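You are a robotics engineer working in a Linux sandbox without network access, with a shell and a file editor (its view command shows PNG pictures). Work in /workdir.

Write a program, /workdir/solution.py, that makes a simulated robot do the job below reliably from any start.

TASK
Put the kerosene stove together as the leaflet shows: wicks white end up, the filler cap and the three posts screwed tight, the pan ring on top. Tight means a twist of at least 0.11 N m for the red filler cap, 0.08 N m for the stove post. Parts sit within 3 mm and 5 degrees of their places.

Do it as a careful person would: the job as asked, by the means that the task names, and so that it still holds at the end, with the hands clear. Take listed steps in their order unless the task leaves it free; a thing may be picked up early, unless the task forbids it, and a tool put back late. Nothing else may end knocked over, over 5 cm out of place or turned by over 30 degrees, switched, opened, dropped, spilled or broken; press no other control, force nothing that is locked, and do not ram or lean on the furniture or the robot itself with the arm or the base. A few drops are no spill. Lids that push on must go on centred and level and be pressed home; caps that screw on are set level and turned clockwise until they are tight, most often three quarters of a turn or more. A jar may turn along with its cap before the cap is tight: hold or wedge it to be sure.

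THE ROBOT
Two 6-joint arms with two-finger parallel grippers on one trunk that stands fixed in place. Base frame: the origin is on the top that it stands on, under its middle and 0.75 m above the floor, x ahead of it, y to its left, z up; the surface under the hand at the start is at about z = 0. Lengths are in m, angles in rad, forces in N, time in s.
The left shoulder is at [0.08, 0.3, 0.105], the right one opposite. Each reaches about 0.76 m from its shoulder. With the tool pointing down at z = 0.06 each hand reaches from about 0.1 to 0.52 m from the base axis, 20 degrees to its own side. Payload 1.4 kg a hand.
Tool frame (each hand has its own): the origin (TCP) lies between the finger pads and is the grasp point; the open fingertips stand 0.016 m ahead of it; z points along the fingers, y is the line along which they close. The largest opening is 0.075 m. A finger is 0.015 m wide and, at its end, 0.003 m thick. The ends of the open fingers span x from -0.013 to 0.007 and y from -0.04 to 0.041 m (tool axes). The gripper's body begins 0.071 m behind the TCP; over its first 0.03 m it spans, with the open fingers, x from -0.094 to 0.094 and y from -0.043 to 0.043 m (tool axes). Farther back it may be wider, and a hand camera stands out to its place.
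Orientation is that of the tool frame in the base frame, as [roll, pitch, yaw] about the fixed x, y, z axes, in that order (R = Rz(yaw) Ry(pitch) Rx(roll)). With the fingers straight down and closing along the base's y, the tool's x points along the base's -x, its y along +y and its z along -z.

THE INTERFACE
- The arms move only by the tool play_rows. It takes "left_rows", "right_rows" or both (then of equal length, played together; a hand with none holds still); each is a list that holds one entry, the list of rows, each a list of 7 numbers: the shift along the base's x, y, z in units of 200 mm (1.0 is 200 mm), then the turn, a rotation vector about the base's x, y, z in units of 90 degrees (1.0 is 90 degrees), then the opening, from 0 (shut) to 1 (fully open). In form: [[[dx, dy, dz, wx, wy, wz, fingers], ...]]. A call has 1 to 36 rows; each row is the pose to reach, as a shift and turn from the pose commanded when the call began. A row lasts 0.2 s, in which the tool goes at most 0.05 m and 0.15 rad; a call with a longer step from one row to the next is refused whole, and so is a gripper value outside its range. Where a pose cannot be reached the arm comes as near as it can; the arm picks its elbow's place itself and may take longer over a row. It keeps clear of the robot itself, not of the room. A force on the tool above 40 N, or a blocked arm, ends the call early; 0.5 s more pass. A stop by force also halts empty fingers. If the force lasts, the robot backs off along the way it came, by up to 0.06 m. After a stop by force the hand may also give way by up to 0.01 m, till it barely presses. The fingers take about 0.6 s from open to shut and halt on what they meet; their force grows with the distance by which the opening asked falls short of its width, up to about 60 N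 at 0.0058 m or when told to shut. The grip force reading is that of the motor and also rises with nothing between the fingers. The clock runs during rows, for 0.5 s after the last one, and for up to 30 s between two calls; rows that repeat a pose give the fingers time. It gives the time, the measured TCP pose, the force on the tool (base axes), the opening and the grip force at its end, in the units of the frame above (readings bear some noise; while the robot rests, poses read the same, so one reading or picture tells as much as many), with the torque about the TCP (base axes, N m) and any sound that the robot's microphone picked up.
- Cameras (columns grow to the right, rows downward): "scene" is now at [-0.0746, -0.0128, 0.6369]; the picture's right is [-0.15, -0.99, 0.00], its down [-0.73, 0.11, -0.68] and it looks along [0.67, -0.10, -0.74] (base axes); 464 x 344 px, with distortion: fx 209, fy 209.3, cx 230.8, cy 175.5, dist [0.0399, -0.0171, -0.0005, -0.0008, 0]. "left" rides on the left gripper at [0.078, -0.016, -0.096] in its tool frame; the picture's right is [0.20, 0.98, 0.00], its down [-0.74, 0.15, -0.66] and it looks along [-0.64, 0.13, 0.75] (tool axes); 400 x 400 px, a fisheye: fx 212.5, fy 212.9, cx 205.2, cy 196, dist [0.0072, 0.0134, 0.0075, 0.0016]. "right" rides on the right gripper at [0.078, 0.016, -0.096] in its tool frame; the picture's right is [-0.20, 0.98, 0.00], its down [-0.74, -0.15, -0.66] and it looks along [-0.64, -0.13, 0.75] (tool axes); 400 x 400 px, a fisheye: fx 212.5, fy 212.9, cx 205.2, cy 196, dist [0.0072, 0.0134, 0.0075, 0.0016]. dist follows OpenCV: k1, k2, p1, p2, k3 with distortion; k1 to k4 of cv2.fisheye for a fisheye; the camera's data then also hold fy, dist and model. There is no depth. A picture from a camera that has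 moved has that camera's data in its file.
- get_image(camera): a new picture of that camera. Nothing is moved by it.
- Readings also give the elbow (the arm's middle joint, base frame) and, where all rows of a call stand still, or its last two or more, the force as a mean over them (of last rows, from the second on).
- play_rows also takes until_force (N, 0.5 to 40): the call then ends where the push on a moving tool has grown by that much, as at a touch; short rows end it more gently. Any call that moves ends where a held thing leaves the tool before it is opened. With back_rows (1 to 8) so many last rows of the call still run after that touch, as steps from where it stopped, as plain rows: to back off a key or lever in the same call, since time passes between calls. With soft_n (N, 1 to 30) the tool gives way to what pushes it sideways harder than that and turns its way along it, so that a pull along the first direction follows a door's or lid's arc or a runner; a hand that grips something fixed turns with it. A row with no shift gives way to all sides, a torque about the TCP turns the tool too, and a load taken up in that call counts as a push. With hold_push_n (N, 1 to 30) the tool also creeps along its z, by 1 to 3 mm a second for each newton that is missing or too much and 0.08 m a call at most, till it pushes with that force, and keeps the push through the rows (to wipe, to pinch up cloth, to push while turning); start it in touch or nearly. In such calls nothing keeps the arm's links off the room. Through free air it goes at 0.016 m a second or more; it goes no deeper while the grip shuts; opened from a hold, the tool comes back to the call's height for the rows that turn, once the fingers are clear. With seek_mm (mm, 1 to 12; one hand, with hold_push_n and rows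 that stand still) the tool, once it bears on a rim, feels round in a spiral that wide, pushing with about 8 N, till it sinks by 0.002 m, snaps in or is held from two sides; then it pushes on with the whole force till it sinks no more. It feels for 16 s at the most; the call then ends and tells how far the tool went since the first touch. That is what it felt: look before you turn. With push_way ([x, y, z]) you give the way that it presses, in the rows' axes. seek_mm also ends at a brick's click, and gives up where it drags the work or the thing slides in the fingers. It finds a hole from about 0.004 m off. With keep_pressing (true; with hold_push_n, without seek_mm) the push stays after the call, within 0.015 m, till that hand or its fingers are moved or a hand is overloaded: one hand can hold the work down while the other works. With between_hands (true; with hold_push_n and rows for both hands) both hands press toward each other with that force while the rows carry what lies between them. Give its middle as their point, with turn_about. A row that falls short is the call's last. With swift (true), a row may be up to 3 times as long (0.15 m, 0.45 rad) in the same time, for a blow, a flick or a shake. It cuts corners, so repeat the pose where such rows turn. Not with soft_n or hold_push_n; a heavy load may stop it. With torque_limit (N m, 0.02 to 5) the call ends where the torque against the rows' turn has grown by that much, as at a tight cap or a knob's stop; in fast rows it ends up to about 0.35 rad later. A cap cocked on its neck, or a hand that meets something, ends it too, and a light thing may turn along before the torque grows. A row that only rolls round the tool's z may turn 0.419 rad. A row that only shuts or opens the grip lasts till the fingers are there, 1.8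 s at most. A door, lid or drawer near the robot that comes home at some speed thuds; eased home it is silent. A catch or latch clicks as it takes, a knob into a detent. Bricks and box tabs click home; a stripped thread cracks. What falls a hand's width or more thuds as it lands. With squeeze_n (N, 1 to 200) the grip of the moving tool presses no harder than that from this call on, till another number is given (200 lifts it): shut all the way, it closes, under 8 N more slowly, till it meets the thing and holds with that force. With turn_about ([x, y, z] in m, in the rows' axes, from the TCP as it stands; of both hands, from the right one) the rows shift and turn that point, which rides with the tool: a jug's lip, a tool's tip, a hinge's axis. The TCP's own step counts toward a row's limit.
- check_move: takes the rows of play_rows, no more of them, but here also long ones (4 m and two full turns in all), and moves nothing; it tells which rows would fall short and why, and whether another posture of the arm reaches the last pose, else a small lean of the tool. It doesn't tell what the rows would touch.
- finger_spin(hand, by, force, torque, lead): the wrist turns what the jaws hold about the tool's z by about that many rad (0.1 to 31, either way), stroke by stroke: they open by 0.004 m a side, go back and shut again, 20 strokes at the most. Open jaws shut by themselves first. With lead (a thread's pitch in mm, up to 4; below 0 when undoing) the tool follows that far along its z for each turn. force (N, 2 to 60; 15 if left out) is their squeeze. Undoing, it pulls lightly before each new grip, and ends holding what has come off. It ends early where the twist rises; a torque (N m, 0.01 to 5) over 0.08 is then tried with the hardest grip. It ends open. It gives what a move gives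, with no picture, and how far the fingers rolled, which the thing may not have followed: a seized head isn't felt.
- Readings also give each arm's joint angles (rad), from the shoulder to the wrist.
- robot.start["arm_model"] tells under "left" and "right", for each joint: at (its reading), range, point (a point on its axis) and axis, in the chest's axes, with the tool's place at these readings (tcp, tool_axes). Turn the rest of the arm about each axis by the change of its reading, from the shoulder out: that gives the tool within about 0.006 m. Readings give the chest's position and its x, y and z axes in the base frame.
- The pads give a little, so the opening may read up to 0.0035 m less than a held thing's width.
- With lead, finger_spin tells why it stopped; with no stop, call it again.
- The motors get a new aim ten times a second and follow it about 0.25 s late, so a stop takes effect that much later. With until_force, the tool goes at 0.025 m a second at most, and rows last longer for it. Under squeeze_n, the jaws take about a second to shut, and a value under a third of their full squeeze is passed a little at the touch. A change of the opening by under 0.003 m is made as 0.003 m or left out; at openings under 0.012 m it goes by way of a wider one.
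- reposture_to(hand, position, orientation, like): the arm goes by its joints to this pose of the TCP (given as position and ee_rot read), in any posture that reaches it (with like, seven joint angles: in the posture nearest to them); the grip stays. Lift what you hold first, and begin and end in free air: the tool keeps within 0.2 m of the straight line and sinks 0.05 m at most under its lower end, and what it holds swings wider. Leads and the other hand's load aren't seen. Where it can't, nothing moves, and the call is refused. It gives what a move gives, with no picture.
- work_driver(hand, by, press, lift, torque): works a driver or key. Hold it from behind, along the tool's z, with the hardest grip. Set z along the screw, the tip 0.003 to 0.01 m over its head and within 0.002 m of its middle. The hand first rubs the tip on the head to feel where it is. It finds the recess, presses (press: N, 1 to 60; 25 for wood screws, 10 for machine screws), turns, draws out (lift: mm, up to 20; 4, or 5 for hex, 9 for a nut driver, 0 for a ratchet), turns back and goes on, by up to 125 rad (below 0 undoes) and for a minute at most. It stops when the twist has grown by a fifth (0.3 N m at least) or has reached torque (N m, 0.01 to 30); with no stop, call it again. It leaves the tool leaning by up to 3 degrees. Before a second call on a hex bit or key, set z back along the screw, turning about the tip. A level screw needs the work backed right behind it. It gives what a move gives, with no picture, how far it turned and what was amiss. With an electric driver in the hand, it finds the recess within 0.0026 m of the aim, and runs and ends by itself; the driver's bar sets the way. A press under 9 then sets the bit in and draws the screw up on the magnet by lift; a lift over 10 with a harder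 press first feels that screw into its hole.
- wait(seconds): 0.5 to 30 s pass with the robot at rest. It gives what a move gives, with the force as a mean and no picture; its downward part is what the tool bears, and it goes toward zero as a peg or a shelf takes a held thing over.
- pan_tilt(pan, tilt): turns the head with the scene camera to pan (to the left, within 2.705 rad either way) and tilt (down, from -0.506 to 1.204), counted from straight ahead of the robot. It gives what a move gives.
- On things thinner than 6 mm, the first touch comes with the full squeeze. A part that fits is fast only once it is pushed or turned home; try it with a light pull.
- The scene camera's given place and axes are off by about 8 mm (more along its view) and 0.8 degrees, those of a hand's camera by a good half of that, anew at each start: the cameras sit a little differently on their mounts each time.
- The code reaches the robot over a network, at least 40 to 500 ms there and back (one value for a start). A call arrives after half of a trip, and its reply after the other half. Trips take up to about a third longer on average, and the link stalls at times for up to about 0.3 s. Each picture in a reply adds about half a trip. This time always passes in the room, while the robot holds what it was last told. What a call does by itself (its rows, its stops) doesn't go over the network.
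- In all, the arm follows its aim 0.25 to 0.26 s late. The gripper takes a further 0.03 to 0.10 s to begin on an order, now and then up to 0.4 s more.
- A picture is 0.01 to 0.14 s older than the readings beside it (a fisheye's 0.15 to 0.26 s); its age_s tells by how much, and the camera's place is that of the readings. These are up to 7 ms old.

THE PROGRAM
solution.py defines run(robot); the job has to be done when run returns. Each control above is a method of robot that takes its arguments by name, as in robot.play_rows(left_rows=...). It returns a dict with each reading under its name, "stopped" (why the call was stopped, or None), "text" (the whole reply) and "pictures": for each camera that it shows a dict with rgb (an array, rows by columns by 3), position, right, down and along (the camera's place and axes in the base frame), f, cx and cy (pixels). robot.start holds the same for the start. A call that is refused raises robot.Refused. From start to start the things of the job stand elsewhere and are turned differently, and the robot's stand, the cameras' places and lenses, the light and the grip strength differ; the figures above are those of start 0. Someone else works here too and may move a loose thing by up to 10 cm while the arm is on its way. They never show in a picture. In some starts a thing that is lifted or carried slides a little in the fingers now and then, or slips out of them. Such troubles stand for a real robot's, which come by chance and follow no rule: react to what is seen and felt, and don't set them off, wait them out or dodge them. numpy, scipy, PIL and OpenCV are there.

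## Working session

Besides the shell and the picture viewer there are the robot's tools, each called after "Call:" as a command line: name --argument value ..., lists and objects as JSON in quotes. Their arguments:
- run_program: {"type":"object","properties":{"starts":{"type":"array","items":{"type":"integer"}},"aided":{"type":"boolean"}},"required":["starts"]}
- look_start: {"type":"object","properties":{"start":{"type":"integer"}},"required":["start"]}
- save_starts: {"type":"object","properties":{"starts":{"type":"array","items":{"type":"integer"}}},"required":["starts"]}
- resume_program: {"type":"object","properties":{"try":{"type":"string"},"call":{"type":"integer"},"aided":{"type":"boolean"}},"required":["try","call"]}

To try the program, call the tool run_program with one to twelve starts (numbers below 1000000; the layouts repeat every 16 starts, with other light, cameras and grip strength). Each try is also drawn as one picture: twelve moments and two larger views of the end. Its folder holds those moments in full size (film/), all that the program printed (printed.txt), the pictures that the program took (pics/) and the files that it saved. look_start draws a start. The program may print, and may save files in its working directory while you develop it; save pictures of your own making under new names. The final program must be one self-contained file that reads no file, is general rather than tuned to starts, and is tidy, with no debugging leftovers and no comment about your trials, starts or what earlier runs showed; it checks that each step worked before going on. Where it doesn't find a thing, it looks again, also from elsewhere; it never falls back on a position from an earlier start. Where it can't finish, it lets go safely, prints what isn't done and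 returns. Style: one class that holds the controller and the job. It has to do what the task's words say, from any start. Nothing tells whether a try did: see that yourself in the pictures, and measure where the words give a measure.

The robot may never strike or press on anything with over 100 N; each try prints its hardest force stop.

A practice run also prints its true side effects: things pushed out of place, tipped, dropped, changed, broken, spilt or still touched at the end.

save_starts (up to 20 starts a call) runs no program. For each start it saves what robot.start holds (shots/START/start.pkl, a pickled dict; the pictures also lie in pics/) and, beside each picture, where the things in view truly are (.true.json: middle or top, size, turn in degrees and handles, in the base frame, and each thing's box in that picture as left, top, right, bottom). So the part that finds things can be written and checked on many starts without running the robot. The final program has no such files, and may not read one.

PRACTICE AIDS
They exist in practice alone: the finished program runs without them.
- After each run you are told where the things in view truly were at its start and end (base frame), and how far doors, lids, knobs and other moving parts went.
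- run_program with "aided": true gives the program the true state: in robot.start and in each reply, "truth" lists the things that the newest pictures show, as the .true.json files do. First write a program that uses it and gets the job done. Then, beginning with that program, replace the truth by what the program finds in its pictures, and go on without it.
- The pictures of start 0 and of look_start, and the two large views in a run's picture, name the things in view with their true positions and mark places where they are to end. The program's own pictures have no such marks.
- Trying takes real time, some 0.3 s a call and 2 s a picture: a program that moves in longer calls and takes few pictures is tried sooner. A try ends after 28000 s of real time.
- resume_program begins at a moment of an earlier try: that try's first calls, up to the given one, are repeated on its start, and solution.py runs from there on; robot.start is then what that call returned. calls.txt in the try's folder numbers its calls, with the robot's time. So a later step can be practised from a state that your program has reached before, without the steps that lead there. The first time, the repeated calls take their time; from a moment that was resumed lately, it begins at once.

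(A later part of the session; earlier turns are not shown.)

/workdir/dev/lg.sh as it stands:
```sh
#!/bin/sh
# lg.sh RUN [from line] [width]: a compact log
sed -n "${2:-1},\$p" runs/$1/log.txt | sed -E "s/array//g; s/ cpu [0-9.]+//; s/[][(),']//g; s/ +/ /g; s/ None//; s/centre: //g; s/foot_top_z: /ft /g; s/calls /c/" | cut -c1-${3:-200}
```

Call:
run_program --starts '[0,4,7,9,10,11,12,15]' --aided true

```text
start 0: the program ran to its end; ended at 157 s after 56 calls; force stops 0; side effects: ks filler is still touched; picture: runs/012_start0/film.png
truly, at the start (base frame, m): stove tank middle [0.32, -0.05, 0.064], turned -90.0 degrees; wick tube middle [0.26, 0.12, 0.066], turned -90.0 degrees; wick tube middle [0.26, 0.162, 0.066], turned -90.0 degrees; wick tube middle [0.26, 0.33, 0.066], turned -90.0 degrees; wick tube middle [0.26, 0.204, 0.066], turned -90.0 degrees; wick tube middle [0.26, 0.246, 0.066], turned -90.0 degrees; wide pierced sleeve middle [0.27, -0.405, 0.052], turned 0.0 degrees; wick tube middle [0.26, 0.288, 0.066], turned -90.0 degrees; narrow pierced sleeve middle [0.255, -0.295, 0.052], turned 0.0 degrees; black pan ring middle [0.44, -0.325, 0.02], turned -90.0 degrees; heat shield middle [0.383, 0.27, 0.056], turned 2.0 degrees; flame spreader middle [0.23, -0.215, 0.022], turned 0.0 degrees; red filler cap middle [0.365, 0.135, 0.017], turned 0.0 degrees; stove post middle [0.487, 0.03, 0.085], turned -90.0 degrees; stove post middle [0.487, -0.05, 0.085], turned -90.0 degrees; stove post middle [0.487, -0.13, 0.085], turned -90.0 degrees
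truly, at the end (base frame, m): stove tank middle [0.32, -0.05, 0.064], turned -90.0 degrees; wick tube middle [0.26, 0.12, 0.066], turned -90.0 degrees; wick tube middle [0.26, 0.162, 0.066], turned -90.0 degrees; wick tube middle [0.26, 0.33, 0.066], turned -90.0 degrees; wick tube middle [0.26, 0.204, 0.066], turned -90.0 degrees; wick tube middle [0.26, 0.246, 0.066], turned -90.0 degrees; wide pierced sleeve middle [0.27, -0.405, 0.052], turned 0.0 degrees; wick tube middle [0.26, 0.288, 0.066], turned -90.0 degrees; narrow pierced sleeve middle [0.255, -0.295, 0.052], turned 0.0 degrees; black pan ring middle [0.44, -0.325, 0.02], turned -90.0 degrees; heat shield middle [0.383, 0.27, 0.056], turned 2.0 degrees; flame spreader middle [0.23, -0.215, 0.022], turned 0.0 degrees; red filler cap middle [0.321, -0.291, 0.236], turned -5.0 degrees; stove post middle [0.487, 0.03, 0.085], turned -90.0 degrees; stove post middle [0.487, -0.05, 0.085], turned -90.0 degrees; stove post middle [0.487, -0.13, 0.085], turned -90.0 degrees
the left hand was stopped on its way; trying again
the left hand was stopped on its way; trying again
Stopped: it found no way there; nothing moved. Not fitted: filler cap, wick, wick, wick, wick, wick, wick, narrow sleeve, wide sleeve, flame spreader, post, post, post, heat shield, pan ring
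it found no way there; nothing moved
calls 54 pics 16 real 380 cpu 29 MB 319

start 4: the program ran to its end; ended at 517 s after 176 calls; force stops 0; side effects: none; picture: runs/012_start4/film.png
truly, at the start (base frame, m): stove tank middle [0.32, -0.05, 0.064], turned -90.0 degrees; wick tube middle [0.26, 0.12, 0.066], turned -90.0 degrees; wick tube middle [0.26, 0.162, 0.066], turned -90.0 degrees; wick tube middle [0.26, 0.33, 0.066], turned -90.0 degrees; wick tube middle [0.26, 0.204, 0.066], turned -90.0 degrees; wick tube middle [0.26, 0.246, 0.066], turned -90.0 degrees; wide pierced sleeve middle [0.27, -0.405, 0.052], turned 0.0 degrees; wick tube middle [0.26, 0.288, 0.066], turned -90.0 degrees; narrow pierced sleeve middle [0.255, -0.295, 0.052], turned 0.0 degrees; black pan ring middle [0.44, -0.325, 0.02], turned -90.0 degrees; heat shield middle [0.381, 0.269, 0.056], turned 4.0 degrees; flame spreader middle [0.23, -0.215, 0.022], turned 0.0 degrees; red filler cap middle [0.365, 0.135, 0.017], turned 0.0 degrees; stove post middle [0.487, 0.03, 0.085], turned -90.0 degrees; stove post middle [0.487, -0.05, 0.085], turned -90.0 degrees; stove post middle [0.487, -0.13, 0.085], turned -90.0 degrees
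truly, at the end (base frame, m): stove tank middle [0.316, -0.05, 0.064], turned -90.0 degrees; wick tube middle [0.26, 0.12, 0.066], turned -90.0 degrees; wick tube middle [0.26, 0.162, 0.066], turned -90.0 degrees; wick tube middle [0.26, 0.33, 0.066], turned -90.0 degrees; wick tube middle [0.26, 0.204, 0.066], turned -90.0 degrees; wick tube middle [0.26, 0.246, 0.066], turned -90.0 degrees; wide pierced sleeve middle [0.27, -0.405, 0.052], turned 0.0 degrees; wick tube middle [0.26, 0.288, 0.066], turned -90.0 degrees; narrow pierced sleeve middle [0.255, -0.295, 0.052], turned 0.0 degrees; black pan ring middle [0.44, -0.325, 0.02], turned -90.0 degrees; heat shield middle [0.381, 0.269, 0.056], turned 4.0 degrees; flame spreader middle [0.23, -0.215, 0.022], turned 0.0 degrees; red filler cap middle [0.219, -0.05, 0.077], turned -32.0 degrees; stove post middle [0.487, 0.03, 0.085], turned -90.0 degrees; stove post middle [0.487, -0.05, 0.085], turned -90.0 degrees; stove post middle [0.487, -0.13, 0.085], turned -90.0 degrees
the right hand was stopped on its way; trying again
the left hand was stopped on its way; trying again
the left hand was stopped on its way; trying again
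the filler cap doesn't get tight; trying again
the filler cap slipped out of the right hand; trying again
the filler cap isn't where it was; trying again
Stopped: the filler cap can't be fitted. Not fitted: filler cap, wick, wick, wick, wick, wick, wick, narrow sleeve, wide sleeve, flame spreader, post, post, post, heat shield, pan ring
calls 176 pics 36 real 1349 cpu 37 MB 321

start 7: the program ran to its end; ended at 1283 s after 519 calls; force stops 0; side effects: none; picture: runs/012_start7/film.png
truly, at the start (base frame, m): stove tank middle [0.32, 0.0, 0.064], turned -90.0 degrees; wick tube middle [0.26, 0.17, 0.066], turned -90.0 degrees; wick tube middle [0.26, 0.212, 0.066], turned -90.0 degrees; wick tube middle [0.26, 0.38, 0.066], turned -90.0 degrees; wick tube middle [0.26, 0.254, 0.066], turned -90.0 degrees; wick tube middle [0.26, 0.296, 0.066], turned -90.0 degrees; wide pierced sleeve middle [0.27, -0.355, 0.052], turned 0.0 degrees; wick tube middle [0.26, 0.338, 0.066], turned -90.0 degrees; narrow pierced sleeve middle [0.255, -0.245, 0.052], turned 0.0 degrees; black pan ring middle [0.44, -0.275, 0.02], turned -90.0 degrees; heat shield middle [0.385, 0.32, 0.056], turned 0.0 degrees; flame spreader middle [0.23, -0.165, 0.022], turned 0.0 degrees; red filler cap middle [0.365, 0.185, 0.017], turned 0.0 degrees; stove post middle [0.487, 0.08, 0.085], turned -90.0 degrees; stove post middle [0.487, 0.0, 0.085], turned -90.0 degrees; stove post middle [0.487, -0.08, 0.085], turned -90.0 degrees
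truly, at the end (base frame, m): stove tank middle [0.361, -0.035, 0.064], turned -102.0 degrees; wick tube middle [0.397, -0.042, 0.099], turned -90.0 degrees; wide pierced sleeve middle [0.362, -0.036, 0.152], turned 65.0 degrees; wick tube middle [0.326, -0.027, 0.099], turned -126.0 degrees; narrow pierced sleeve middle [0.361, -0.035, 0.152], turned 39.0 degrees; black pan ring middle [0.44, -0.275, 0.02], turned -90.0 degrees; heat shield middle [0.385, 0.32, 0.056], turned 0.0 degrees; flame spreader middle [0.362, -0.035, 0.2], turned 8.0 degrees; red filler cap middle [0.266, -0.015, 0.077], turned -27.0 degrees; stove post middle [0.449, -0.053, 0.149], turned -82.0 degrees; stove post middle [0.487, 0.0, 0.085], turned -90.0 degrees; stove post middle [0.333, 0.051, 0.149], turned -100.0 degrees; kerosene stove board middle [0.465, 0.0, 0.029], turned -90.0 degrees; kerosene stove leaflet middle [0.646, -0.006, 0.142], turned -90.0 degrees
the post doesn't get tight; trying again
the right hand can't reach its goal; trying again
the right hand can't reach its goal; trying again
the right hand can't reach its goal; trying again
the right hand can't reach its goal; trying again
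the right hand can't reach its goal; trying again
Stopped: the right hand can't reach its goal. Not fitted: post, post, heat shield, pan ring
the post slipped out of the right hand
calls 519 pics 161 real 3663 cpu 78 MB 321

start 9: the program ran to its end; ended at 394 s after 120 calls; force stops 0; side effects: none; picture: runs/012_start9/film.png
truly, at the start (base frame, m): stove tank middle [0.32, 0.0, 0.064], turned -90.0 degrees; wick tube middle [0.26, 0.17, 0.066], turned -90.0 degrees; wick tube middle [0.26, 0.212, 0.066], turned -90.0 degrees; wick tube middle [0.26, 0.38, 0.066], turned -90.0 degrees; wick tube middle [0.26, 0.254, 0.066], turned -90.0 degrees; wick tube middle [0.26, 0.296, 0.066], turned -90.0 degrees; wide pierced sleeve middle [0.27, -0.355, 0.052], turned 0.0 degrees; wick tube middle [0.26, 0.338, 0.066], turned -90.0 degrees; narrow pierced sleeve middle [0.255, -0.245, 0.052], turned 0.0 degrees; black pan ring middle [0.44, -0.275, 0.02], turned -90.0 degrees; heat shield middle [0.385, 0.32, 0.056], turned 0.0 degrees; flame spreader middle [0.23, -0.165, 0.022], turned 0.0 degrees; red filler cap middle [0.365, 0.185, 0.017], turned 0.0 degrees; stove post middle [0.487, 0.08, 0.085], turned -90.0 degrees; stove post middle [0.487, 0.0, 0.085], turned -90.0 degrees; stove post middle [0.487, -0.08, 0.085], turned -90.0 degrees
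truly, at the end (base frame, m): stove tank middle [0.319, -0.001, 0.064], turned -90.0 degrees; wick tube middle [0.26, 0.17, 0.066], turned -90.0 degrees; wick tube middle [0.26, 0.212, 0.066], turned -90.0 degrees; wick tube middle [0.26, 0.38, 0.066], turned -90.0 degrees; wick tube middle [0.26, 0.254, 0.066], turned -90.0 degrees; wick tube middle [0.26, 0.296, 0.066], turned -90.0 degrees; wide pierced sleeve middle [0.27, -0.355, 0.052], turned 0.0 degrees; wick tube middle [0.26, 0.338, 0.066], turned -90.0 degrees; narrow pierced sleeve middle [0.255, -0.245, 0.052], turned 0.0 degrees; black pan ring middle [0.44, -0.275, 0.02], turned -90.0 degrees; heat shield middle [0.385, 0.32, 0.056], turned 0.0 degrees; flame spreader middle [0.23, -0.165, 0.022], turned 0.0 degrees; red filler cap middle [0.222, 0.0, 0.077], turned -19.0 degrees; stove post middle [0.487, 0.08, 0.085], turned -90.0 degrees; stove post middle [0.487, 0.0, 0.085], turned -90.0 degrees; stove post middle [0.487, -0.08, 0.085], turned -90.0 degrees
the filler cap doesn't get tight; trying again
the filler cap slipped out of the left hand; trying again
the left hand can't reach its goal; trying again
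the left hand can't reach its goal; trying again
the left hand can't reach its goal; trying again
the left hand can't reach its goal; trying again
Stopped: the filler cap can't be fitted. Not fitted: filler cap, wick, wick, wick, wick, wick, wick, narrow sleeve, wide sleeve, flame spreader, post, post, post, heat shield, pan ring
calls 120 pics 19 real 1029 cpu 30 MB 322

start 10: the program ran to its end; ended at 1666 s after 758 calls; force stops 0; side effects: none; picture: runs/012_start10/film.png
truly, at the start (base frame, m): stove tank middle [0.32, 0.0, 0.064], turned -90.0 degrees; wick tube middle [0.26, 0.17, 0.066], turned -90.0 degrees; wick tube middle [0.26, 0.212, 0.066], turned -90.0 degrees; wick tube middle [0.26, 0.38, 0.066], turned -90.0 degrees; wick tube middle [0.26, 0.254, 0.066], turned -90.0 degrees; wick tube middle [0.26, 0.296, 0.066], turned -90.0 degrees; wide pierced sleeve middle [0.27, -0.355, 0.052], turned 0.0 degrees; wick tube middle [0.26, 0.338, 0.066], turned -90.0 degrees; narrow pierced sleeve middle [0.255, -0.245, 0.052], turned 0.0 degrees; black pan ring middle [0.44, -0.275, 0.02], turned -90.0 degrees; heat shield middle [0.385, 0.32, 0.056], turned 0.0 degrees; flame spreader middle [0.23, -0.165, 0.022], turned 0.0 degrees; red filler cap middle [0.365, 0.185, 0.017], turned 0.0 degrees; stove post middle [0.487, 0.08, 0.085], turned -90.0 degrees; stove post middle [0.487, 0.0, 0.085], turned -90.0 degrees; stove post middle [0.487, -0.08, 0.085], turned -90.0 degrees
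truly, at the end (base frame, m): stove tank middle [0.341, 0.001, 0.064], turned -99.0 degrees; wick tube middle [0.317, -0.028, 0.099], turned -174.0 degrees; wick tube middle [0.376, -0.004, 0.099], turned -85.0 degrees; wick tube middle [0.304, 0.007, 0.099], turned -115.0 degrees; wide pierced sleeve middle [0.341, 0.0, 0.152], turned 44.0 degrees; wick tube middle [0.363, 0.029, 0.099], turned 156.0 degrees; narrow pierced sleeve middle [0.341, 0.001, 0.152], turned 49.0 degrees; black pan ring middle [0.44, -0.275, 0.02], turned -90.0 degrees; heat shield middle [0.385, 0.32, 0.056], turned 0.0 degrees; flame spreader middle [0.342, 0.001, 0.2], turned 17.0 degrees; red filler cap middle [0.245, 0.016, 0.077], turned -26.0 degrees; stove post middle [0.429, -0.013, 0.149], turned -80.0 degrees; stove post middle [0.487, 0.0, 0.085], turned -90.0 degrees; stove post middle [0.308, 0.085, 0.149], turned -97.0 degrees; kerosene stove board middle [0.465, 0.0, 0.029], turned -90.0 degrees; kerosene stove leaflet middle [0.646, -0.006, 0.142], turned -90.0 degrees
the wide sleeve won't go on; trying again
the wide sleeve won't go on; trying again
the wide sleeve won't go on; trying again
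the wide sleeve won't go on; trying again
the post doesn't get tight; trying again
the right hand can't reach its goal; trying again
the right hand can't reach its goal; trying again
the right hand can't reach its goal; trying again
the right hand can't reach its goal; trying again
the right hand can't reach its goal; trying again
Stopped: the right hand can't reach its goal. Not fitted: post, post, heat shield, pan ring
the post slipped out of the right hand
calls 758 pics 251 real 4805 cpu 113 MB 321

start 11: the program ran to its end; ended at 1401 s after 597 calls; force stops 0; side effects: none; picture: runs/012_start11/film.png
truly, at the start (base frame, m): stove tank middle [0.27, 0.0, 0.064], turned -90.0 degrees; wick tube middle [0.21, 0.17, 0.066], turned -90.0 degrees; wick tube middle [0.21, 0.212, 0.066], turned -90.0 degrees; wick tube middle [0.21, 0.254, 0.066], turned -90.0 degrees; wick tube middle [0.21, 0.296, 0.066], turned -90.0 degrees; wide pierced sleeve middle [0.22, -0.355, 0.052], turned 0.0 degrees; wick tube middle [0.21, 0.338, 0.066], turned -90.0 degrees; narrow pierced sleeve middle [0.205, -0.245, 0.052], turned 0.0 degrees; black pan ring middle [0.39, -0.275, 0.02], turned -90.0 degrees; heat shield middle [0.335, 0.32, 0.056], turned 0.0 degrees; flame spreader middle [0.18, -0.165, 0.022], turned 0.0 degrees; red filler cap middle [0.315, 0.185, 0.017], turned 0.0 degrees; stove post middle [0.437, 0.08, 0.085], turned -90.0 degrees; stove post middle [0.437, 0.0, 0.085], turned -90.0 degrees; stove post middle [0.437, -0.08, 0.085], turned -90.0 degrees; kerosene stove board middle [0.415, 0.0, 0.029], turned -90.0 degrees
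truly, at the end (base frame, m): stove tank middle [0.271, 0.002, 0.064], turned -91.0 degrees; wide pierced sleeve middle [0.271, 0.002, 0.152], turned 85.0 degrees; narrow pierced sleeve middle [0.271, 0.002, 0.152], turned 58.0 degrees; black pan ring middle [0.272, 0.002, 0.222], turned -90.0 degrees; heat shield middle [0.271, 0.002, 0.156], turned -48.0 degrees; flame spreader middle [0.272, 0.002, 0.2], turned 29.0 degrees; red filler cap middle [0.174, 0.003, 0.077], turned -5.0 degrees; stove post middle [0.361, 0.0, 0.149], turned -82.0 degrees; stove post middle [0.227, 0.08, 0.149], turned -90.0 degrees; stove post middle [0.225, -0.076, 0.149], turned -100.0 degrees; kerosene stove board middle [0.415, 0.0, 0.029], turned -90.0 degrees; kerosene stove leaflet middle [0.596, -0.006, 0.142], turned -90.0 degrees
the filler cap isn't where it was; trying again
The stove is assembled.
calls 597 pics 188 real 4004 cpu 99 MB 321

start 12: the program ran to its end; ended at 425 s after 140 calls; force stops 0; side effects: none; picture: runs/012_start12/film.png
truly, at the start (base frame, m): stove tank middle [0.32, 0.05, 0.064], turned -90.0 degrees; wick tube middle [0.26, 0.22, 0.066], turned -90.0 degrees; wick tube middle [0.26, 0.262, 0.066], turned -90.0 degrees; wick tube middle [0.26, 0.43, 0.066], turned -90.0 degrees; wick tube middle [0.26, 0.304, 0.066], turned -90.0 degrees; wick tube middle [0.26, 0.346, 0.066], turned -90.0 degrees; wide pierced sleeve middle [0.27, -0.305, 0.052], turned 0.0 degrees; wick tube middle [0.26, 0.388, 0.066], turned -90.0 degrees; narrow pierced sleeve middle [0.255, -0.195, 0.052], turned 0.0 degrees; black pan ring middle [0.44, -0.225, 0.02], turned -90.0 degrees; heat shield middle [0.385, 0.37, 0.056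], turned 0.0 degrees; flame spreader middle [0.23, -0.115, 0.022], turned 0.0 degrees; red filler cap middle [0.365, 0.235, 0.017], turned 0.0 degrees; stove post middle [0.487, 0.13, 0.085], turned -90.0 degrees; stove post middle [0.487, 0.05, 0.085], turned -90.0 degrees; stove post middle [0.487, -0.03, 0.085], turned -90.0 degrees
truly, at the end (base frame, m): stove tank middle [0.317, 0.05, 0.064], turned -91.0 degrees; wick tube middle [0.26, 0.22, 0.066], turned -90.0 degrees; wick tube middle [0.26, 0.262, 0.066], turned -90.0 degrees; wick tube middle [0.26, 0.43, 0.066], turned -90.0 degrees; wick tube middle [0.26, 0.304, 0.066], turned -90.0 degrees; wick tube middle [0.26, 0.346, 0.066], turned -90.0 degrees; wide pierced sleeve middle [0.27, -0.305, 0.052], turned 0.0 degrees; wick tube middle [0.26, 0.388, 0.066], turned -90.0 degrees; narrow pierced sleeve middle [0.255, -0.195, 0.052], turned 0.0 degrees; black pan ring middle [0.44, -0.225, 0.02], turned -90.0 degrees; heat shield middle [0.385, 0.37, 0.056], turned 0.0 degrees; flame spreader middle [0.23, -0.115, 0.022], turned 0.0 degrees; red filler cap middle [0.22, 0.052, 0.077], turned -23.0 degrees; stove post middle [0.487, 0.13, 0.085], turned -90.0 degrees; stove post middle [0.487, 0.05, 0.085], turned -90.0 degrees; stove post middle [0.487, -0.03, 0.085], turned -90.0 degrees
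the filler cap doesn't get tight; trying again
the filler cap slipped out of the left hand; trying again
the left hand can't reach its goal; trying again
the left hand can't reach its goal; trying again
the left hand can't reach its goal; trying again
the left hand can't reach its goal; trying again
Stopped: the filler cap can't be fitted. Not fitted: filler cap, wick, wick, wick, wick, wick, wick, narrow sleeve, wide sleeve, flame spreader, post, post, post, heat shield, pan ring
calls 140 pics 31 real 1101 cpu 32 MB 321

start 15: the program ran to its end; ended at 1545 s after 673 calls; force stops 0; side effects: none; picture: runs/012_start15/film.png
truly, at the start (base frame, m): stove tank middle [0.27, 0.0, 0.064], turned -90.0 degrees; wick tube middle [0.21, 0.17, 0.066], turned -90.0 degrees; wick tube middle [0.21, 0.212, 0.066], turned -90.0 degrees; wick tube middle [0.21, 0.254, 0.066], turned -90.0 degrees; wick tube middle [0.21, 0.296, 0.066], turned -90.0 degrees; wide pierced sleeve middle [0.22, -0.355, 0.052], turned 0.0 degrees; wick tube middle [0.21, 0.338, 0.066], turned -90.0 degrees; narrow pierced sleeve middle [0.205, -0.245, 0.052], turned 0.0 degrees; black pan ring middle [0.39, -0.275, 0.02], turned -90.0 degrees; heat shield middle [0.334, 0.32, 0.056], turned 0.0 degrees; flame spreader middle [0.18, -0.165, 0.022], turned 0.0 degrees; red filler cap middle [0.315, 0.185, 0.017], turned 0.0 degrees; stove post middle [0.437, 0.08, 0.085], turned -90.0 degrees; stove post middle [0.437, 0.0, 0.085], turned -90.0 degrees; stove post middle [0.437, -0.08, 0.085], turned -90.0 degrees; kerosene stove board middle [0.415, 0.0, 0.029], turned -90.0 degrees
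truly, at the end (base frame, m): stove tank middle [0.257, -0.013, 0.064], turned -83.0 degrees; wick tube middle [0.28, -0.042, 0.099], turned -98.0 degrees; wick tube middle [0.244, -0.046, 0.099], turned 178.0 degrees; wick tube middle [0.222, -0.017, 0.099], turned -125.0 degrees; wide pierced sleeve middle [0.259, -0.013, 0.152], turned 95.0 degrees; wick tube middle [0.236, 0.016, 0.099], turned 175.0 degrees; narrow pierced sleeve middle [0.258, -0.013, 0.152], turned 68.0 degrees; black pan ring middle [0.39, -0.275, 0.02], turned -90.0 degrees; heat shield middle [0.333, 0.32, 0.056], turned 0.0 degrees; flame spreader middle [0.258, -0.013, 0.2], turned 48.0 degrees; red filler cap middle [0.161, -0.026, 0.077], turned -41.0 degrees; stove post middle [0.347, -0.002, 0.149], turned -73.0 degrees; stove post middle [0.146, 0.148, 0.016], turned -134.0 degrees; stove post middle [0.203, 0.058, 0.149], turned -72.0 degrees; kerosene stove board middle [0.415, 0.0, 0.029], turned -90.0 degrees; kerosene stove leaflet middle [0.621, -0.015, 0.142], turned -83.0 degrees
the post doesn't get tight; trying again
the post slipped out of the right hand; trying again
the post isn't where it was; trying again
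the post slipped out of the right hand; trying again
the post isn't where it was; trying again
the post isn't where it was; trying again
Stopped: the post can't be fitted. Not fitted: post, post, heat shield, pan ring
calls 673 pics 191 real 4276 cpu 93 MB 321
```

```bash
cd /workdir; sed -n '5,12p' /tmp/mon.txt; for r in 9 12; do echo == $r; dev/lg.sh 012_start$r 15 150 | sed -E 's/\{stopped: stopped in (row [0-9]+).*/\1/' | grep -v "^[0-9]* stroke c1 True -" | sed -n '12,60p' | grep -v set_fingers | tail -32; done
```

```text
0.88 0.47 0.20 2/127 3967
13:37:41
Mem:            3984         355        2633          13        1231        3629
root         1  0.2  0.3  65304 13192 ?        S<Ll 10:47   0:22 /process_api --firecracker-init --addr 0.0.0.0:2024 --max-ws-buff
0.45 0.46 0.23 2/128 4034
13:39:41
Mem:            3984         620        2895          13         699        3363
== 9
43 put c12 t 111.5
44 travel c1 right 2.5 1.2 -2.6 t 117.3
45 stroke c1 True 30 gap 0.0292 0.8 -1.4 0.6 -0. -0.6 t 120.2
47 stroke c1 True 60 gap 0.0289 1.9 -2.3 -0.4 -0.2 -0.7 t 128.4
49 stroke c1 True 60 gap 0.0289 2.4 -2.5 0.3 -0.3 -0.7 t 136.2
51 stroke c1 True 59 gap 0.0292 2.5 -3. -0.2 -0.3 -0.7 t 144.2
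53 stroke c1 True 60 gap 0.0289 2.6 -2.5 0.7 -0.4 -0.8 t 151.8
55 stroke c1 True 59 gap 0.0292 2.6 -3.1 -0.4 -0.3 -0.6 t 159.5
57 stroke c1 True 59 gap 0.0289 2.4 -2.9 -0.3 -0.4 -0.6 t 167.2
59 stroke c1 True 59 gap 0.0292 2.6 -2.4 0. -0.3 -0.7 t 175.2
61 stroke c1 True 60 gap 0.0292 2.5 -2.8 -0. -0.5 -0.7 t 182.8
63 stroke c1 True 60 gap 0.0289 2.8 -3. -0.3 -0.5 -0.7 t 190.3
65 stroke c1 True 59 gap 0.0292 2.6 -2.4 -1.1 -0.2 -0.8 t 198.0
67 stroke c1 True 59 gap 0.0289 3.4 -2.4 -0.9 -0.2 -0.8 t 205.9
69 stroke c1 True 59 gap 0.0292 2.3 -2.6 -0.1 -0.3 -0.5 t 213.6
71 stroke c1 True 59 gap 0.0289 2.1 -2.4 -1.1 -0.3 -0.6 t 221.3
73 stroke c1 True 59 gap 0.0292 2.7 -2.7 -0.5 -0.2 -0.7 t 229.3
75 stroke c1 True 59 gap 0.0292 2.9 -2.8 -0.4 -0.2 -0.8 t 236.8
77 stroke c1 True 59 gap 0.0292 2.5 -2.2 -0.9 -0.2 -0.8 t 244.5
79 stroke c1 True 60 gap 0.0292 1.6 -1.7 -0.7 -0.1 -0.7 t 252.0
82 !! play_rows row 18
82 stroke c1 False 41 gap 0.0289 1.6 -1.5 -0.6 -0.4 -0.8 t 262.7
85 stroke c1 True 58 gap 0.0289 2.2 -1.6 1.2 -0.7 -0.5 t 273.9
88 stroke c1 True 58 gap 0.0289 4.9 -3.1 0.9 -0.3 -0.9 t 285.2
91 stroke c1 True 57 gap 0.0285 9.8 -6.6 2. -1. -2.2 t 296.8
94 stroke c1 True 58 gap 0.0289 4.1 -3.1 0.8 -0.5 -1.1 t 308.1
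97 stroke c1 True 58 gap 0.0289 4. -3.1 1.2 -0.7 -0.8 t 319.8
100 stroke c1 True 58 gap 0.0289 5.2 -3. 0.7 -0.6 -1. t 331.1
103 stroke c1 True 58 gap 0.0289 3.5 -1.9 0.4 -0.5 -0.6 t 342.6
106 stroke c1 True 58 gap 0.0289 3.8 -2.4 0.5 -0.6 -0.9 t 354.4
109 stroke c1 True 58 gap 0.0289 7.2 -4.7 0.9 -0.6 -1.5 t 366.0
112 stroke c1 True 58 gap 0.0289 4.3 -2.5 0.4 -0.6 -0.9 t 377.3
== 12
55 find_held c2 reg 203/283 364/476 30 34 12 14 at -96.7 -0.8 80.8 1.7 0.4 0. pinch -0.9 -0.5 12.3 TRUE -97. -2. 80 tilt 1 
55 settle c0 0.2 -0.3 -0. 3.4 1.2 0. 
57 find_held c2 reg 197/285 372/476 30 34 12 15 at -96.5 -1.4 80.6 1.9 0.3 0.4 pinch -0.9 -0.4 12.3 TRUE -97. -2. 80 tilt 1 
59 settle c2 -0.2 -0.3 2.5 3.4 1. -0.7
61 glide c1 left True 0.9 0.1 2.3 0.4 -0.4 -0.3
63 find_held c2 reg 160/230 337/445 32 32 8 11 at -96.4 -0.3 66.2 0.3 0. -0.6 pinch -0.7 -0.3 11.6 TRUE -97. -1. 66 tilt 0 
63 put c32 t 135.5
64 travel c1 right -2.5 1.7 0.2 t 141.5
65 stroke c1 True 30 gap 0.0291 0.4 -0.5 0.2 -0. 0.2 t 144.5
67 stroke c1 True 60 gap 0.029 1.2 -0.7 -1.6 -0. -0.1 t 152.3
69 stroke c1 True 60 gap 0.029 0.7 -1.1 -1.1 -0.1 0.1 t 160.8
71 stroke c1 True 60 gap 0.0294 1.6 -0.4 -2. 0.1 0.1 t 168.5
73 stroke c1 True 60 gap 0.0286 1.8 -1.2 -1.5 -0. -0.1 t 176.6
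75 stroke c1 True 60 gap 0.0291 1.1 -0.6 -2. 0.1 0.1 t 184.6
77 stroke c1 True 60 gap 0.0291 1. -1.1 -0.7 -0.3 -0.1 t 192.8
79 stroke c1 True 60 gap 0.0286 1.3 -1.2 -1.2 -0. 0. t 200.4
81 stroke c1 True 59 gap 0.0293 1.7 -0.6 -1.4 -0.3 -0.1 t 208.3
83 stroke c1 True 60 gap 0.0291 2. -1.3 -1.8 -0.3 -0.2 t 216.2
85 stroke c1 True 60 gap 0.029 1.6 -1.2 -2. -0.1 -0.1 t 224.0
87 stroke c1 True 60 gap 0.0294 1.9 -0.6 -1.9 -0.1 0.1 t 232.1
89 stroke c1 True 60 gap 0.0291 1.3 -1. -1.6 -0.2 -0. t 240.5
91 stroke c1 True 60 gap 0.029 1.4 -1.2 -1.9 -0.3 -0.1 t 248.6
93 stroke c1 True 60 gap 0.0294 1.4 -1.2 -1.9 -0.3 -0.2 t 256.2
95 stroke c1 True 60 gap 0.0291 1.1 -1.3 -1.8 -0.3 0. t 264.1
97 stroke c1 True 60 gap 0.0294 1.7 -1.5 -2.1 -0.2 -0.1 t 272.0
99 stroke c1 True 60 gap 0.0294 0.9 -1.2 -1.5 -0.4 0.1 t 279.6
102 !! play_rows row 20
102 stroke c1 False 46 gap 0.029 1.1 -0.4 -2.1 -0.2 -0.5 t 291.1
105 stroke c1 True 57 gap 0.0286 3.1 -1.7 -0.7 -0.9 -0.1 t 303.3
108 stroke c1 True 57 gap 0.0286 7.1 -1.5 0.4 -0.6 -0.9 t 314.9
111 stroke c1 True 57 gap 0.0288 7. -1.1 -0.1 -0.7 -0.9 t 326.5
114 stroke c1 True 57 gap 0.0286 6.8 -1.5 0.1 -0.6 -0.9 t 338.6
```

```bash
cd /workdir && ls && wc -l src/*.py dev/*.py && cat build.sh && cat dev/lg.sh && tail -3 /tmp/mon.txt
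```

```text
build.sh
dev
old
pics
runs
shots
solution.py
src
start0
tmp
   152 src/a_geom.py
    78 src/b_shapes.py
   175 src/c_fit.py
   141 src/d_arm.py
   131 src/e_find.py
    38 src/f_parts.py
   179 src/g_move.py
   147 src/h_look.py
   157 src/i_hand.py
    86 src/j_job.py
    37 dev/base.py
    44 dev/cam.py
    22 dev/e1.py
    45 dev/e2.py
    24 dev/e3.py
    18 dev/e4.py
    22 dev/e5.py
    28 dev/edge.py
    42 dev/ex2.py
    14 dev/fake.py
     2 dev/full.py
    43 dev/g1.py
    24 dev/g10.py
    45 dev/g2.py
    50 dev/g3.py
    33 dev/g4.py
    47 dev/g5.py
    12 dev/g6.py
     4 dev/g7.py
    39 dev/g8.py
    25 dev/g9.py
   105 dev/harness.py
    41 dev/kin.py
    10 dev/lib.py
    16 dev/mont.py
    10 dev/t_fake.py
    11 dev/t_plan.py
    18 dev/v.py
    60 dev/w.py
    19 dev/x1.py
    35 dev/x2.py
    12 dev/x3.py
    22 dev/x4.py
    11 dev/zoom.py
  2274 total
#!/bin/sh
# build.sh [experiment file]: joins src/ into solution.py, with the dev harness if an experiment is named
cd /workdir
if [ -n "$1" ]; then cat src/[a-z]_*.py dev/harness.py "$1" > solution.py; else cat src/[a-z]_*.py > solution.py; fi
python3 -m py_compile solution.py && rm -rf __pycache__
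#!/bin/sh
# lg.sh RUN [from line] [width]: a compact log
sed -n "${2:-1},\$p" runs/$1/log.txt | sed -E "s/array//g; s/ cpu [0-9.]+//; s/[][(),']//g; s/ +/ /g; s/ None//; s/centre: //g; s/foot_top_z: /ft /g; s/calls /c/" | cut -c1-${3:-200}
root         1  0.2  0.3  65352 13280 ?        S<Ll 10:47   0:40 /process_api --firecracker-init --addr 0.0.0.0:2024 --max-ws-buff
0.13 0.04 0.03 2/126 4663
```

```bash
cd /workdir && cat src/f_parts.py src/g_move.py
```

```text
# Where the hands look from at first: degrees aside of the tank, then the rest of StoveBuilder.posture's arguments.
LOOKOUTS = [(0, 0.27, 0.25, 27, 0, 0), (-14, 0.34, 0.27, 35, 30, 0), (0, 0.37, 0.21, 22, 0, -30),
            (14, 0.40, 0.26, 33, -25, 25), (38, 0.36, 0.22, 25, -35, 0), (45, 0.22, 0.20, 15, -20, 0)]
# Where they look from for a missing thing: degrees outward of straight ahead, reach, height and pitch.
SEARCH_POSTS = [(aside, *rest) for aside in (-55, -30, -5, 20) for rest in ((0.19, 0.19, 12), (0.26, 0.25, 27), (0.35, 0.22, 24))]
# The point between the fingertips that holds things, in the tool frame.
PINCH = np.array([-0.003, 0, 0.008])
# The twist that cap and posts are given, in N m: about twice what the task asks for.
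TIGHT = 0.22


def way_of_holding(name, height, width, opening, pitches, levels, play, wall=0.0, turns=0, squeeze=35):
    """How a part is held and put in its place.

    It is pinched at a height, on its axis or on its wall. The levels are those of its foot above the board: where it
    is brought to, where it meets its guide, where the hand stops lowering it and where it is seated.
    """
    over, entry, rest, seat = levels
    return Data(name=name, height=height, width=width, opening=opening, release=(width + opening) / 2, play=play, wall=wall,
                pitches=np.array(pitches) * DEG, over=over, entry=entry, rest=rest, seat=seat, turns=turns, squeeze=squeeze)


HOLDS = {
    "cap": way_of_holding("filler cap", 0.013, 0.029, 0.048, (20, 26, 32), (0.1, 0.072, 0.066, 0.06), 0.0008, turns=3),
    "wick": way_of_holding("wick", 0.046, 0.009, 0.027, (20, 25, 30), (0.128, 0.1, 0.08, 0.06), 0.0006),
    "narrow": way_of_holding("narrow sleeve", 0.074, 0.055, 0.073, (22, 28, 34), (0.145, 0.109, 0.1, 0.1), 0.0012),
    "wide": way_of_holding("wide sleeve", 0.076, 0.0028, 0.022, (34, 39, 45), (0.2, 0.107, 0.1, 0.1), 0.0012, wall=0.048),
    "spreader": way_of_holding("flame spreader", 0.021, 0.0145, 0.032, (22, 28, 34), (0.215, 0.185, 0.178, 0.178), 0.001),
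    "post": way_of_holding("post", 0.124, 0.015, 0.040, (28, 35, 42, 50), (0.105, 0.0765, 0.069, 0.0636), 0.0007, turns=4),
    "shield": way_of_holding("heat shield", 0.086, 0.003, 0.022, (42, 46, 50), (0.228, 0.107, 0.1, 0.1), 0.0012, wall=0.0605),
    "ring": way_of_holding("pan ring", 0.014, 0.004, 0.024, (34, 40, 46, 52), (0.243, 0.2156, 0.2036, 0.2036), 0.0007, squeeze=60),
}
# The leaflet's steps: each part and its place on the tank.
STEPS = ([("cap", NECK)] + [("wick", WICK_HOLES[i]) for i in (5, 0, 4, 1, 3, 2)]
         + [(kind, np.zeros(3)) for kind in ("narrow", "wide", "spreader")]
         + [("post", stud) for stud in STUDS] + [(kind, np.zeros(3)) for kind in ("shield", "ring")])


class StoveBuilder:
    """Drives both arms and does the job. Steps raise RuntimeError when they can't go on."""

    def __init__(self, robot):
        self.robot = robot
        self.arms = [make_arm(robot.start, hand) for hand in ("left", "right")]
        self.chance = np.random.default_rng(0)
        self.tank = None
        self.loose = []
        self.fitted = []
        self.last_seen = np.array([0.35, 0, 0])

    # Moving the arms

    def other(self, arm):
        return self.arms[arm is self.arms[0]]

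    def read(self, reply):
        for arm in self.arms:
            arm.q = joints_for(arm, read_pose(reply, arm.hand), arm.q, as_read=True)[0]
            arm.gap = reply[arm.hand + "_finger_gap"]

    def grips(self, arm, body):
        return 0.55 * HOLDS[body.kind].width < arm.gap < HOLDS[body.kind].width + 0.005

    def play(self, arm, aims, **options):
        """Sets the fingers, then sends joint aims as rows and takes over the readings; tells whether all rows ran."""
        aims, arm.ordered = np.vstack([arm.aim] * (1 + (arm.opening != arm.ordered)) + [aims]), arm.opening
        splits = (effort(arm, aims) / (5.6 if options.get("swift") else 1.9)).astype(int)
        aims = np.vstack([np.linspace(a, b, n + 2)[1:] for a, b, n in zip(aims, aims[1:], splits)])
        for i in range(0, len(aims), 36):
            moves = move_between(chain(arm, arm.aim)[0], chain(arm, aims[i:i + 36])[0]) / np.repeat([0.2, np.pi / 2], 3)
            rows = np.c_[moves, np.full(len(moves), arm.opening / FULL_GAP)]
            reply = self.robot.play_rows(**{arm.hand + "_rows": [rows.tolist()]}, **options)
            self.read(reply)
            if arm.held and arm.ordered == 0 and not self.grips(arm, arm.held):
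                name, arm.held, arm.aim = HOLDS[arm.held.kind].name, None, arm.q if reply["stopped"] else aims[i:i + 36][-1]
                raise RuntimeError(f"the {name} slipped out of the {arm.hand} hand")
            if any("out of reach" in key for key in reply):
                reply = self.robot.reposture_to(hand=arm.hand, position=reply[arm.hand + "_position"], orientation=reply[arm.hand + "_ee_rot"])
                arm.aim, arm.caution = arm.q, arm.caution + 0.01
                self.read(reply)
                return False
            if reply["stopped"]:
                arm.aim = arm.q
                return False
            arm.aim = aims[i:i + 36][-1]
        return True

    def follow(self, arm, path, pace, free=True, **options):
        """Moves along a dense path of joint angles, easing in and out and leading each joint by its friction."""
        reached = np.r_[0, np.cumsum(effort(arm, path) + 1e-9)]
        rows = np.arange(int(reached[-1] / pace + 4.6)) + 0.5
        done = np.r_[0, np.cumsum(np.minimum(1, np.minimum(rows / 3, rows[::-1] / 4)))]
        path = np.stack([np.interp(done / done[-1] * reached[-1], reached, angle) for angle in path.T], 1)
        speed = np.diff(path, axis=0)
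        way = np.tanh(speed / (0.1 * np.abs(speed).max(1, keepdims=True) + 1e-9))
        aims = np.vstack([path[1:] + FRICTION * way, [path[-1] + FRICTION * way[-1]] * 2, path[-1]]) + arm.droop
        if not self.play(arm, np.vstack([(arm.aim + aims[0]) / 2, aims]), **options):
            return False
        slid = free & (np.abs(way[-2:].mean(0)) > 0.9) & (np.abs(path[-1] - path[0]) > 0.04)
        arm.droop += 0.4 * slid * np.clip(path[-1] - arm.q, -0.04, 0.04)
        return True

    def trace(self, arm, poses, pace, **options):
        path, margin = joints_for(arm, poses, arm.q)
        if margin[1:].min() < -0.02:
            raise RuntimeError(f"the {arm.hand} hand can't reach its goal")
        return self.follow(arm, path, pace, **options)

    def glide(self, arm, goal, pace=0.5, **options):
        """Moves the tool in a straight line."""
        now = tool_pose(arm)
        return self.trace(arm, moved(now, np.outer(np.linspace(0, 1, 12), move_between(now, goal))), pace, **options)

    def settle(self, arm, goal, point, tolerance, radius=0.0):
        """Brings a point of the tool over its goal by short kicks that break single joints loose."""
        weight = np.r_[1, 1, 0.15, 0.01 + 0.3 * radius, 0.01 + 0.3 * radius, 0.003 + 0.7 * radius]
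        choices = np.array(list(np.ndindex((2,) * 6)))[1:]
        for kicks in range(10):
            now, pivots, axes = true_chain(arm, arm.q)
            miss = weight * move_between(now @ make_pose(point), goal @ make_pose(point))
            if np.linalg.norm(miss) < tolerance * (1 + 0.08 * kicks):
                return
            slopes = weight[:, None] * jacobian(placed(now, point), pivots, axes) * choices[:, None]
            back = slopes.transpose(0, 2, 1)
            steps = np.linalg.solve(back @ slopes + 0.015 ** 2 * AXES, back @ miss[:, None])[..., 0]
            left = miss - (slopes @ steps[..., None])[..., 0]
            risk = (left ** 2).sum(1) + ((slopes * (KICK_SCATTER + 0.3 * np.abs(steps[:, None]))) ** 2).sum((1, 2))
            step = np.clip(steps[risk.argmin()], -0.03, 0.03) * choices[risk.argmin()]
            way, before = np.sign(step), arm.q
            side = ((way > 0) * 1, np.arange(6))
            kick = way * (FRICTION + arm.stiction[side]) + step + np.clip(step, -0.008, 0.008)
            if not self.play(arm, before + arm.droop + np.array([kick, step])):
                return
            short = np.clip(way * (step - (arm.q - before)), -0.005, 0.005)
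            stuck = (way != 0) & (way * (arm.q - before) < 0.0007)
            arm.stiction[side] = np.clip(arm.stiction[side] + 0.7 * short + 0.002 * stuck, 0, STICTION + 0.015)

    def set_fingers(self, arm, opening, **options):
        arm.opening = min(opening, FULL_GAP)
        self.play(arm, arm.aim[None], **options)

    # Keeping clear

    def world(self):
        return [self.tank] + self.fitted + self.loose

    def balls(self, arm, gap):
        """Balls that stand for the hand and for what it holds, in the tool frame."""
        local = hand_balls(arm, gap)
        if arm.held:
            points = skin(arm.held.kind)
            local = np.vstack([local, np.c_[placed(arm.grip, points[:, :3]), points[:, 3]]])
        return local

    def room(self, arm, q, local, ignore=None):
        """For a stack of joint angles, the distance from the arm to the nearest thing."""
        middles, radii = arm_balls(arm, q, local)
        points = middles.reshape(-1, 3)
        gaps = np.minimum(distance_to([body for body in self.world() if body is not ignore], points),
                          points[:, 2] - BOARD_LEVEL + 0.02 * (ignore is not None))
        return np.minimum((gaps.reshape(middles.shape[:-1]) - radii).min(-1), self_room(arm, q) + 0.002 - arm.caution)

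    def elbow_room(self, arm, q, local, other_q):
        """The same, counting the other arm at its given joint angles too."""
        other = self.other(arm)
        middles, radii = arm_balls(arm, q, local)
        far_middles, far_radii = arm_balls(other, other_q, self.balls(other, other.gap))
        gaps = (cdist(middles.reshape(-1, 3), far_middles[::2]) - far_radii[::2]).min(1) - 0.02
        return np.minimum((gaps.reshape(middles.shape[:-1]) - radii).min(-1), self.room(arm, q, local))

    def travel(self, arm, goal):
        """Goes to a tool pose along a curve that is bent until it keeps clear of everything."""
        end, margin = joints_for(arm, goal)
        if margin < 0:
            raise RuntimeError(f"the {arm.hand} hand can't reach its goal")
        local, other_q = self.balls(arm, max(arm.gap, arm.opening)), self.other(arm).q
        t = np.linspace(0, 1, 25)[:, None]
        line = arm.q + t * (end - arm.q)
        swell = np.c_[3 * t * (1 - t) ** 2, 3 * t ** 2 * (1 - t)]
        ends = self.elbow_room(arm, line[[0, -1]], local, other_q)
        rise = 0.04 * min(1, np.abs(end - arm.q).max())
        wanted = np.minimum(0.028, np.minimum(ends[0] + 2 * rise * t[:, 0], ends[1] + 2 * rise * (1 - t[:, 0])))
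        bulges, width = np.zeros((1, 2, 6)), np.array([0.5, 0.5, 0.6, 0.5, 0.2, 0.2])
        for attempt in range(30):
            paths = line + swell @ bulges
            lack = np.maximum(wanted - self.elbow_room(arm, paths, local, other_q), 0)
            beyond = np.maximum(np.maximum(arm.limits[0] + 0.02 - paths, paths - arm.limits[1] + 0.02), 0)[:, 2:-2].sum((1, 2))
            best = (1e4 * (lack ** 2).sum(1) + 100 * beyond + 0.2 * (bulges ** 2).sum((1, 2))).argmin()
            if lack[best].max() < 0.004 + 0.0004 * attempt and beyond[best] == 0:
                break
            bulges = bulges[best] + self.chance.normal(size=(30, 2, 6)) * width * np.linspace(0, 1, 30)[:, None, None]
        else:
            raise RuntimeError(f"the {arm.hand} hand finds no clear way")
        if not self.follow(arm, paths[best], 1.5):
            raise RuntimeError(f"the {arm.hand} hand was stopped on its way")

    def bearing(self, arm, place):
        way = place - arm.pivots[0]
        return np.arctan2(way[..., 1], way[..., 0])

    def posture(self, arm, heading, reach, height, pitch, swing=0.0, roll=0.0):
        """A tool pose given round the arm's base; the last three angles are in degrees, mirrored for the right arm."""
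        place = arm.pivots[0] * [1, 1, 0] + polar(reach, heading, height)
        return pointing(place, heading + arm.side * swing * DEG, pitch * DEG) @ yawed(arm.side * roll * DEG)

    def park(self, arm):
        goal = self.posture(arm, 0.0, 0.26, 0.25, 30, -25)
        if np.abs(move_between(tool_pose(arm), goal)).max() > 0.05:
            self.travel(arm, goal)

    def make_way(self, arm, poses):
        """Parks the other arm if it is near any of the poses that this one is about to take."""
        q, local = joints_for(arm, poses)[0], self.balls(arm, FULL_GAP)
        if (self.elbow_room(arm, q, local, self.other(arm).q) < np.minimum(self.room(arm, q, local), 0.03)).any():
            self.park(self.other(arm))
```

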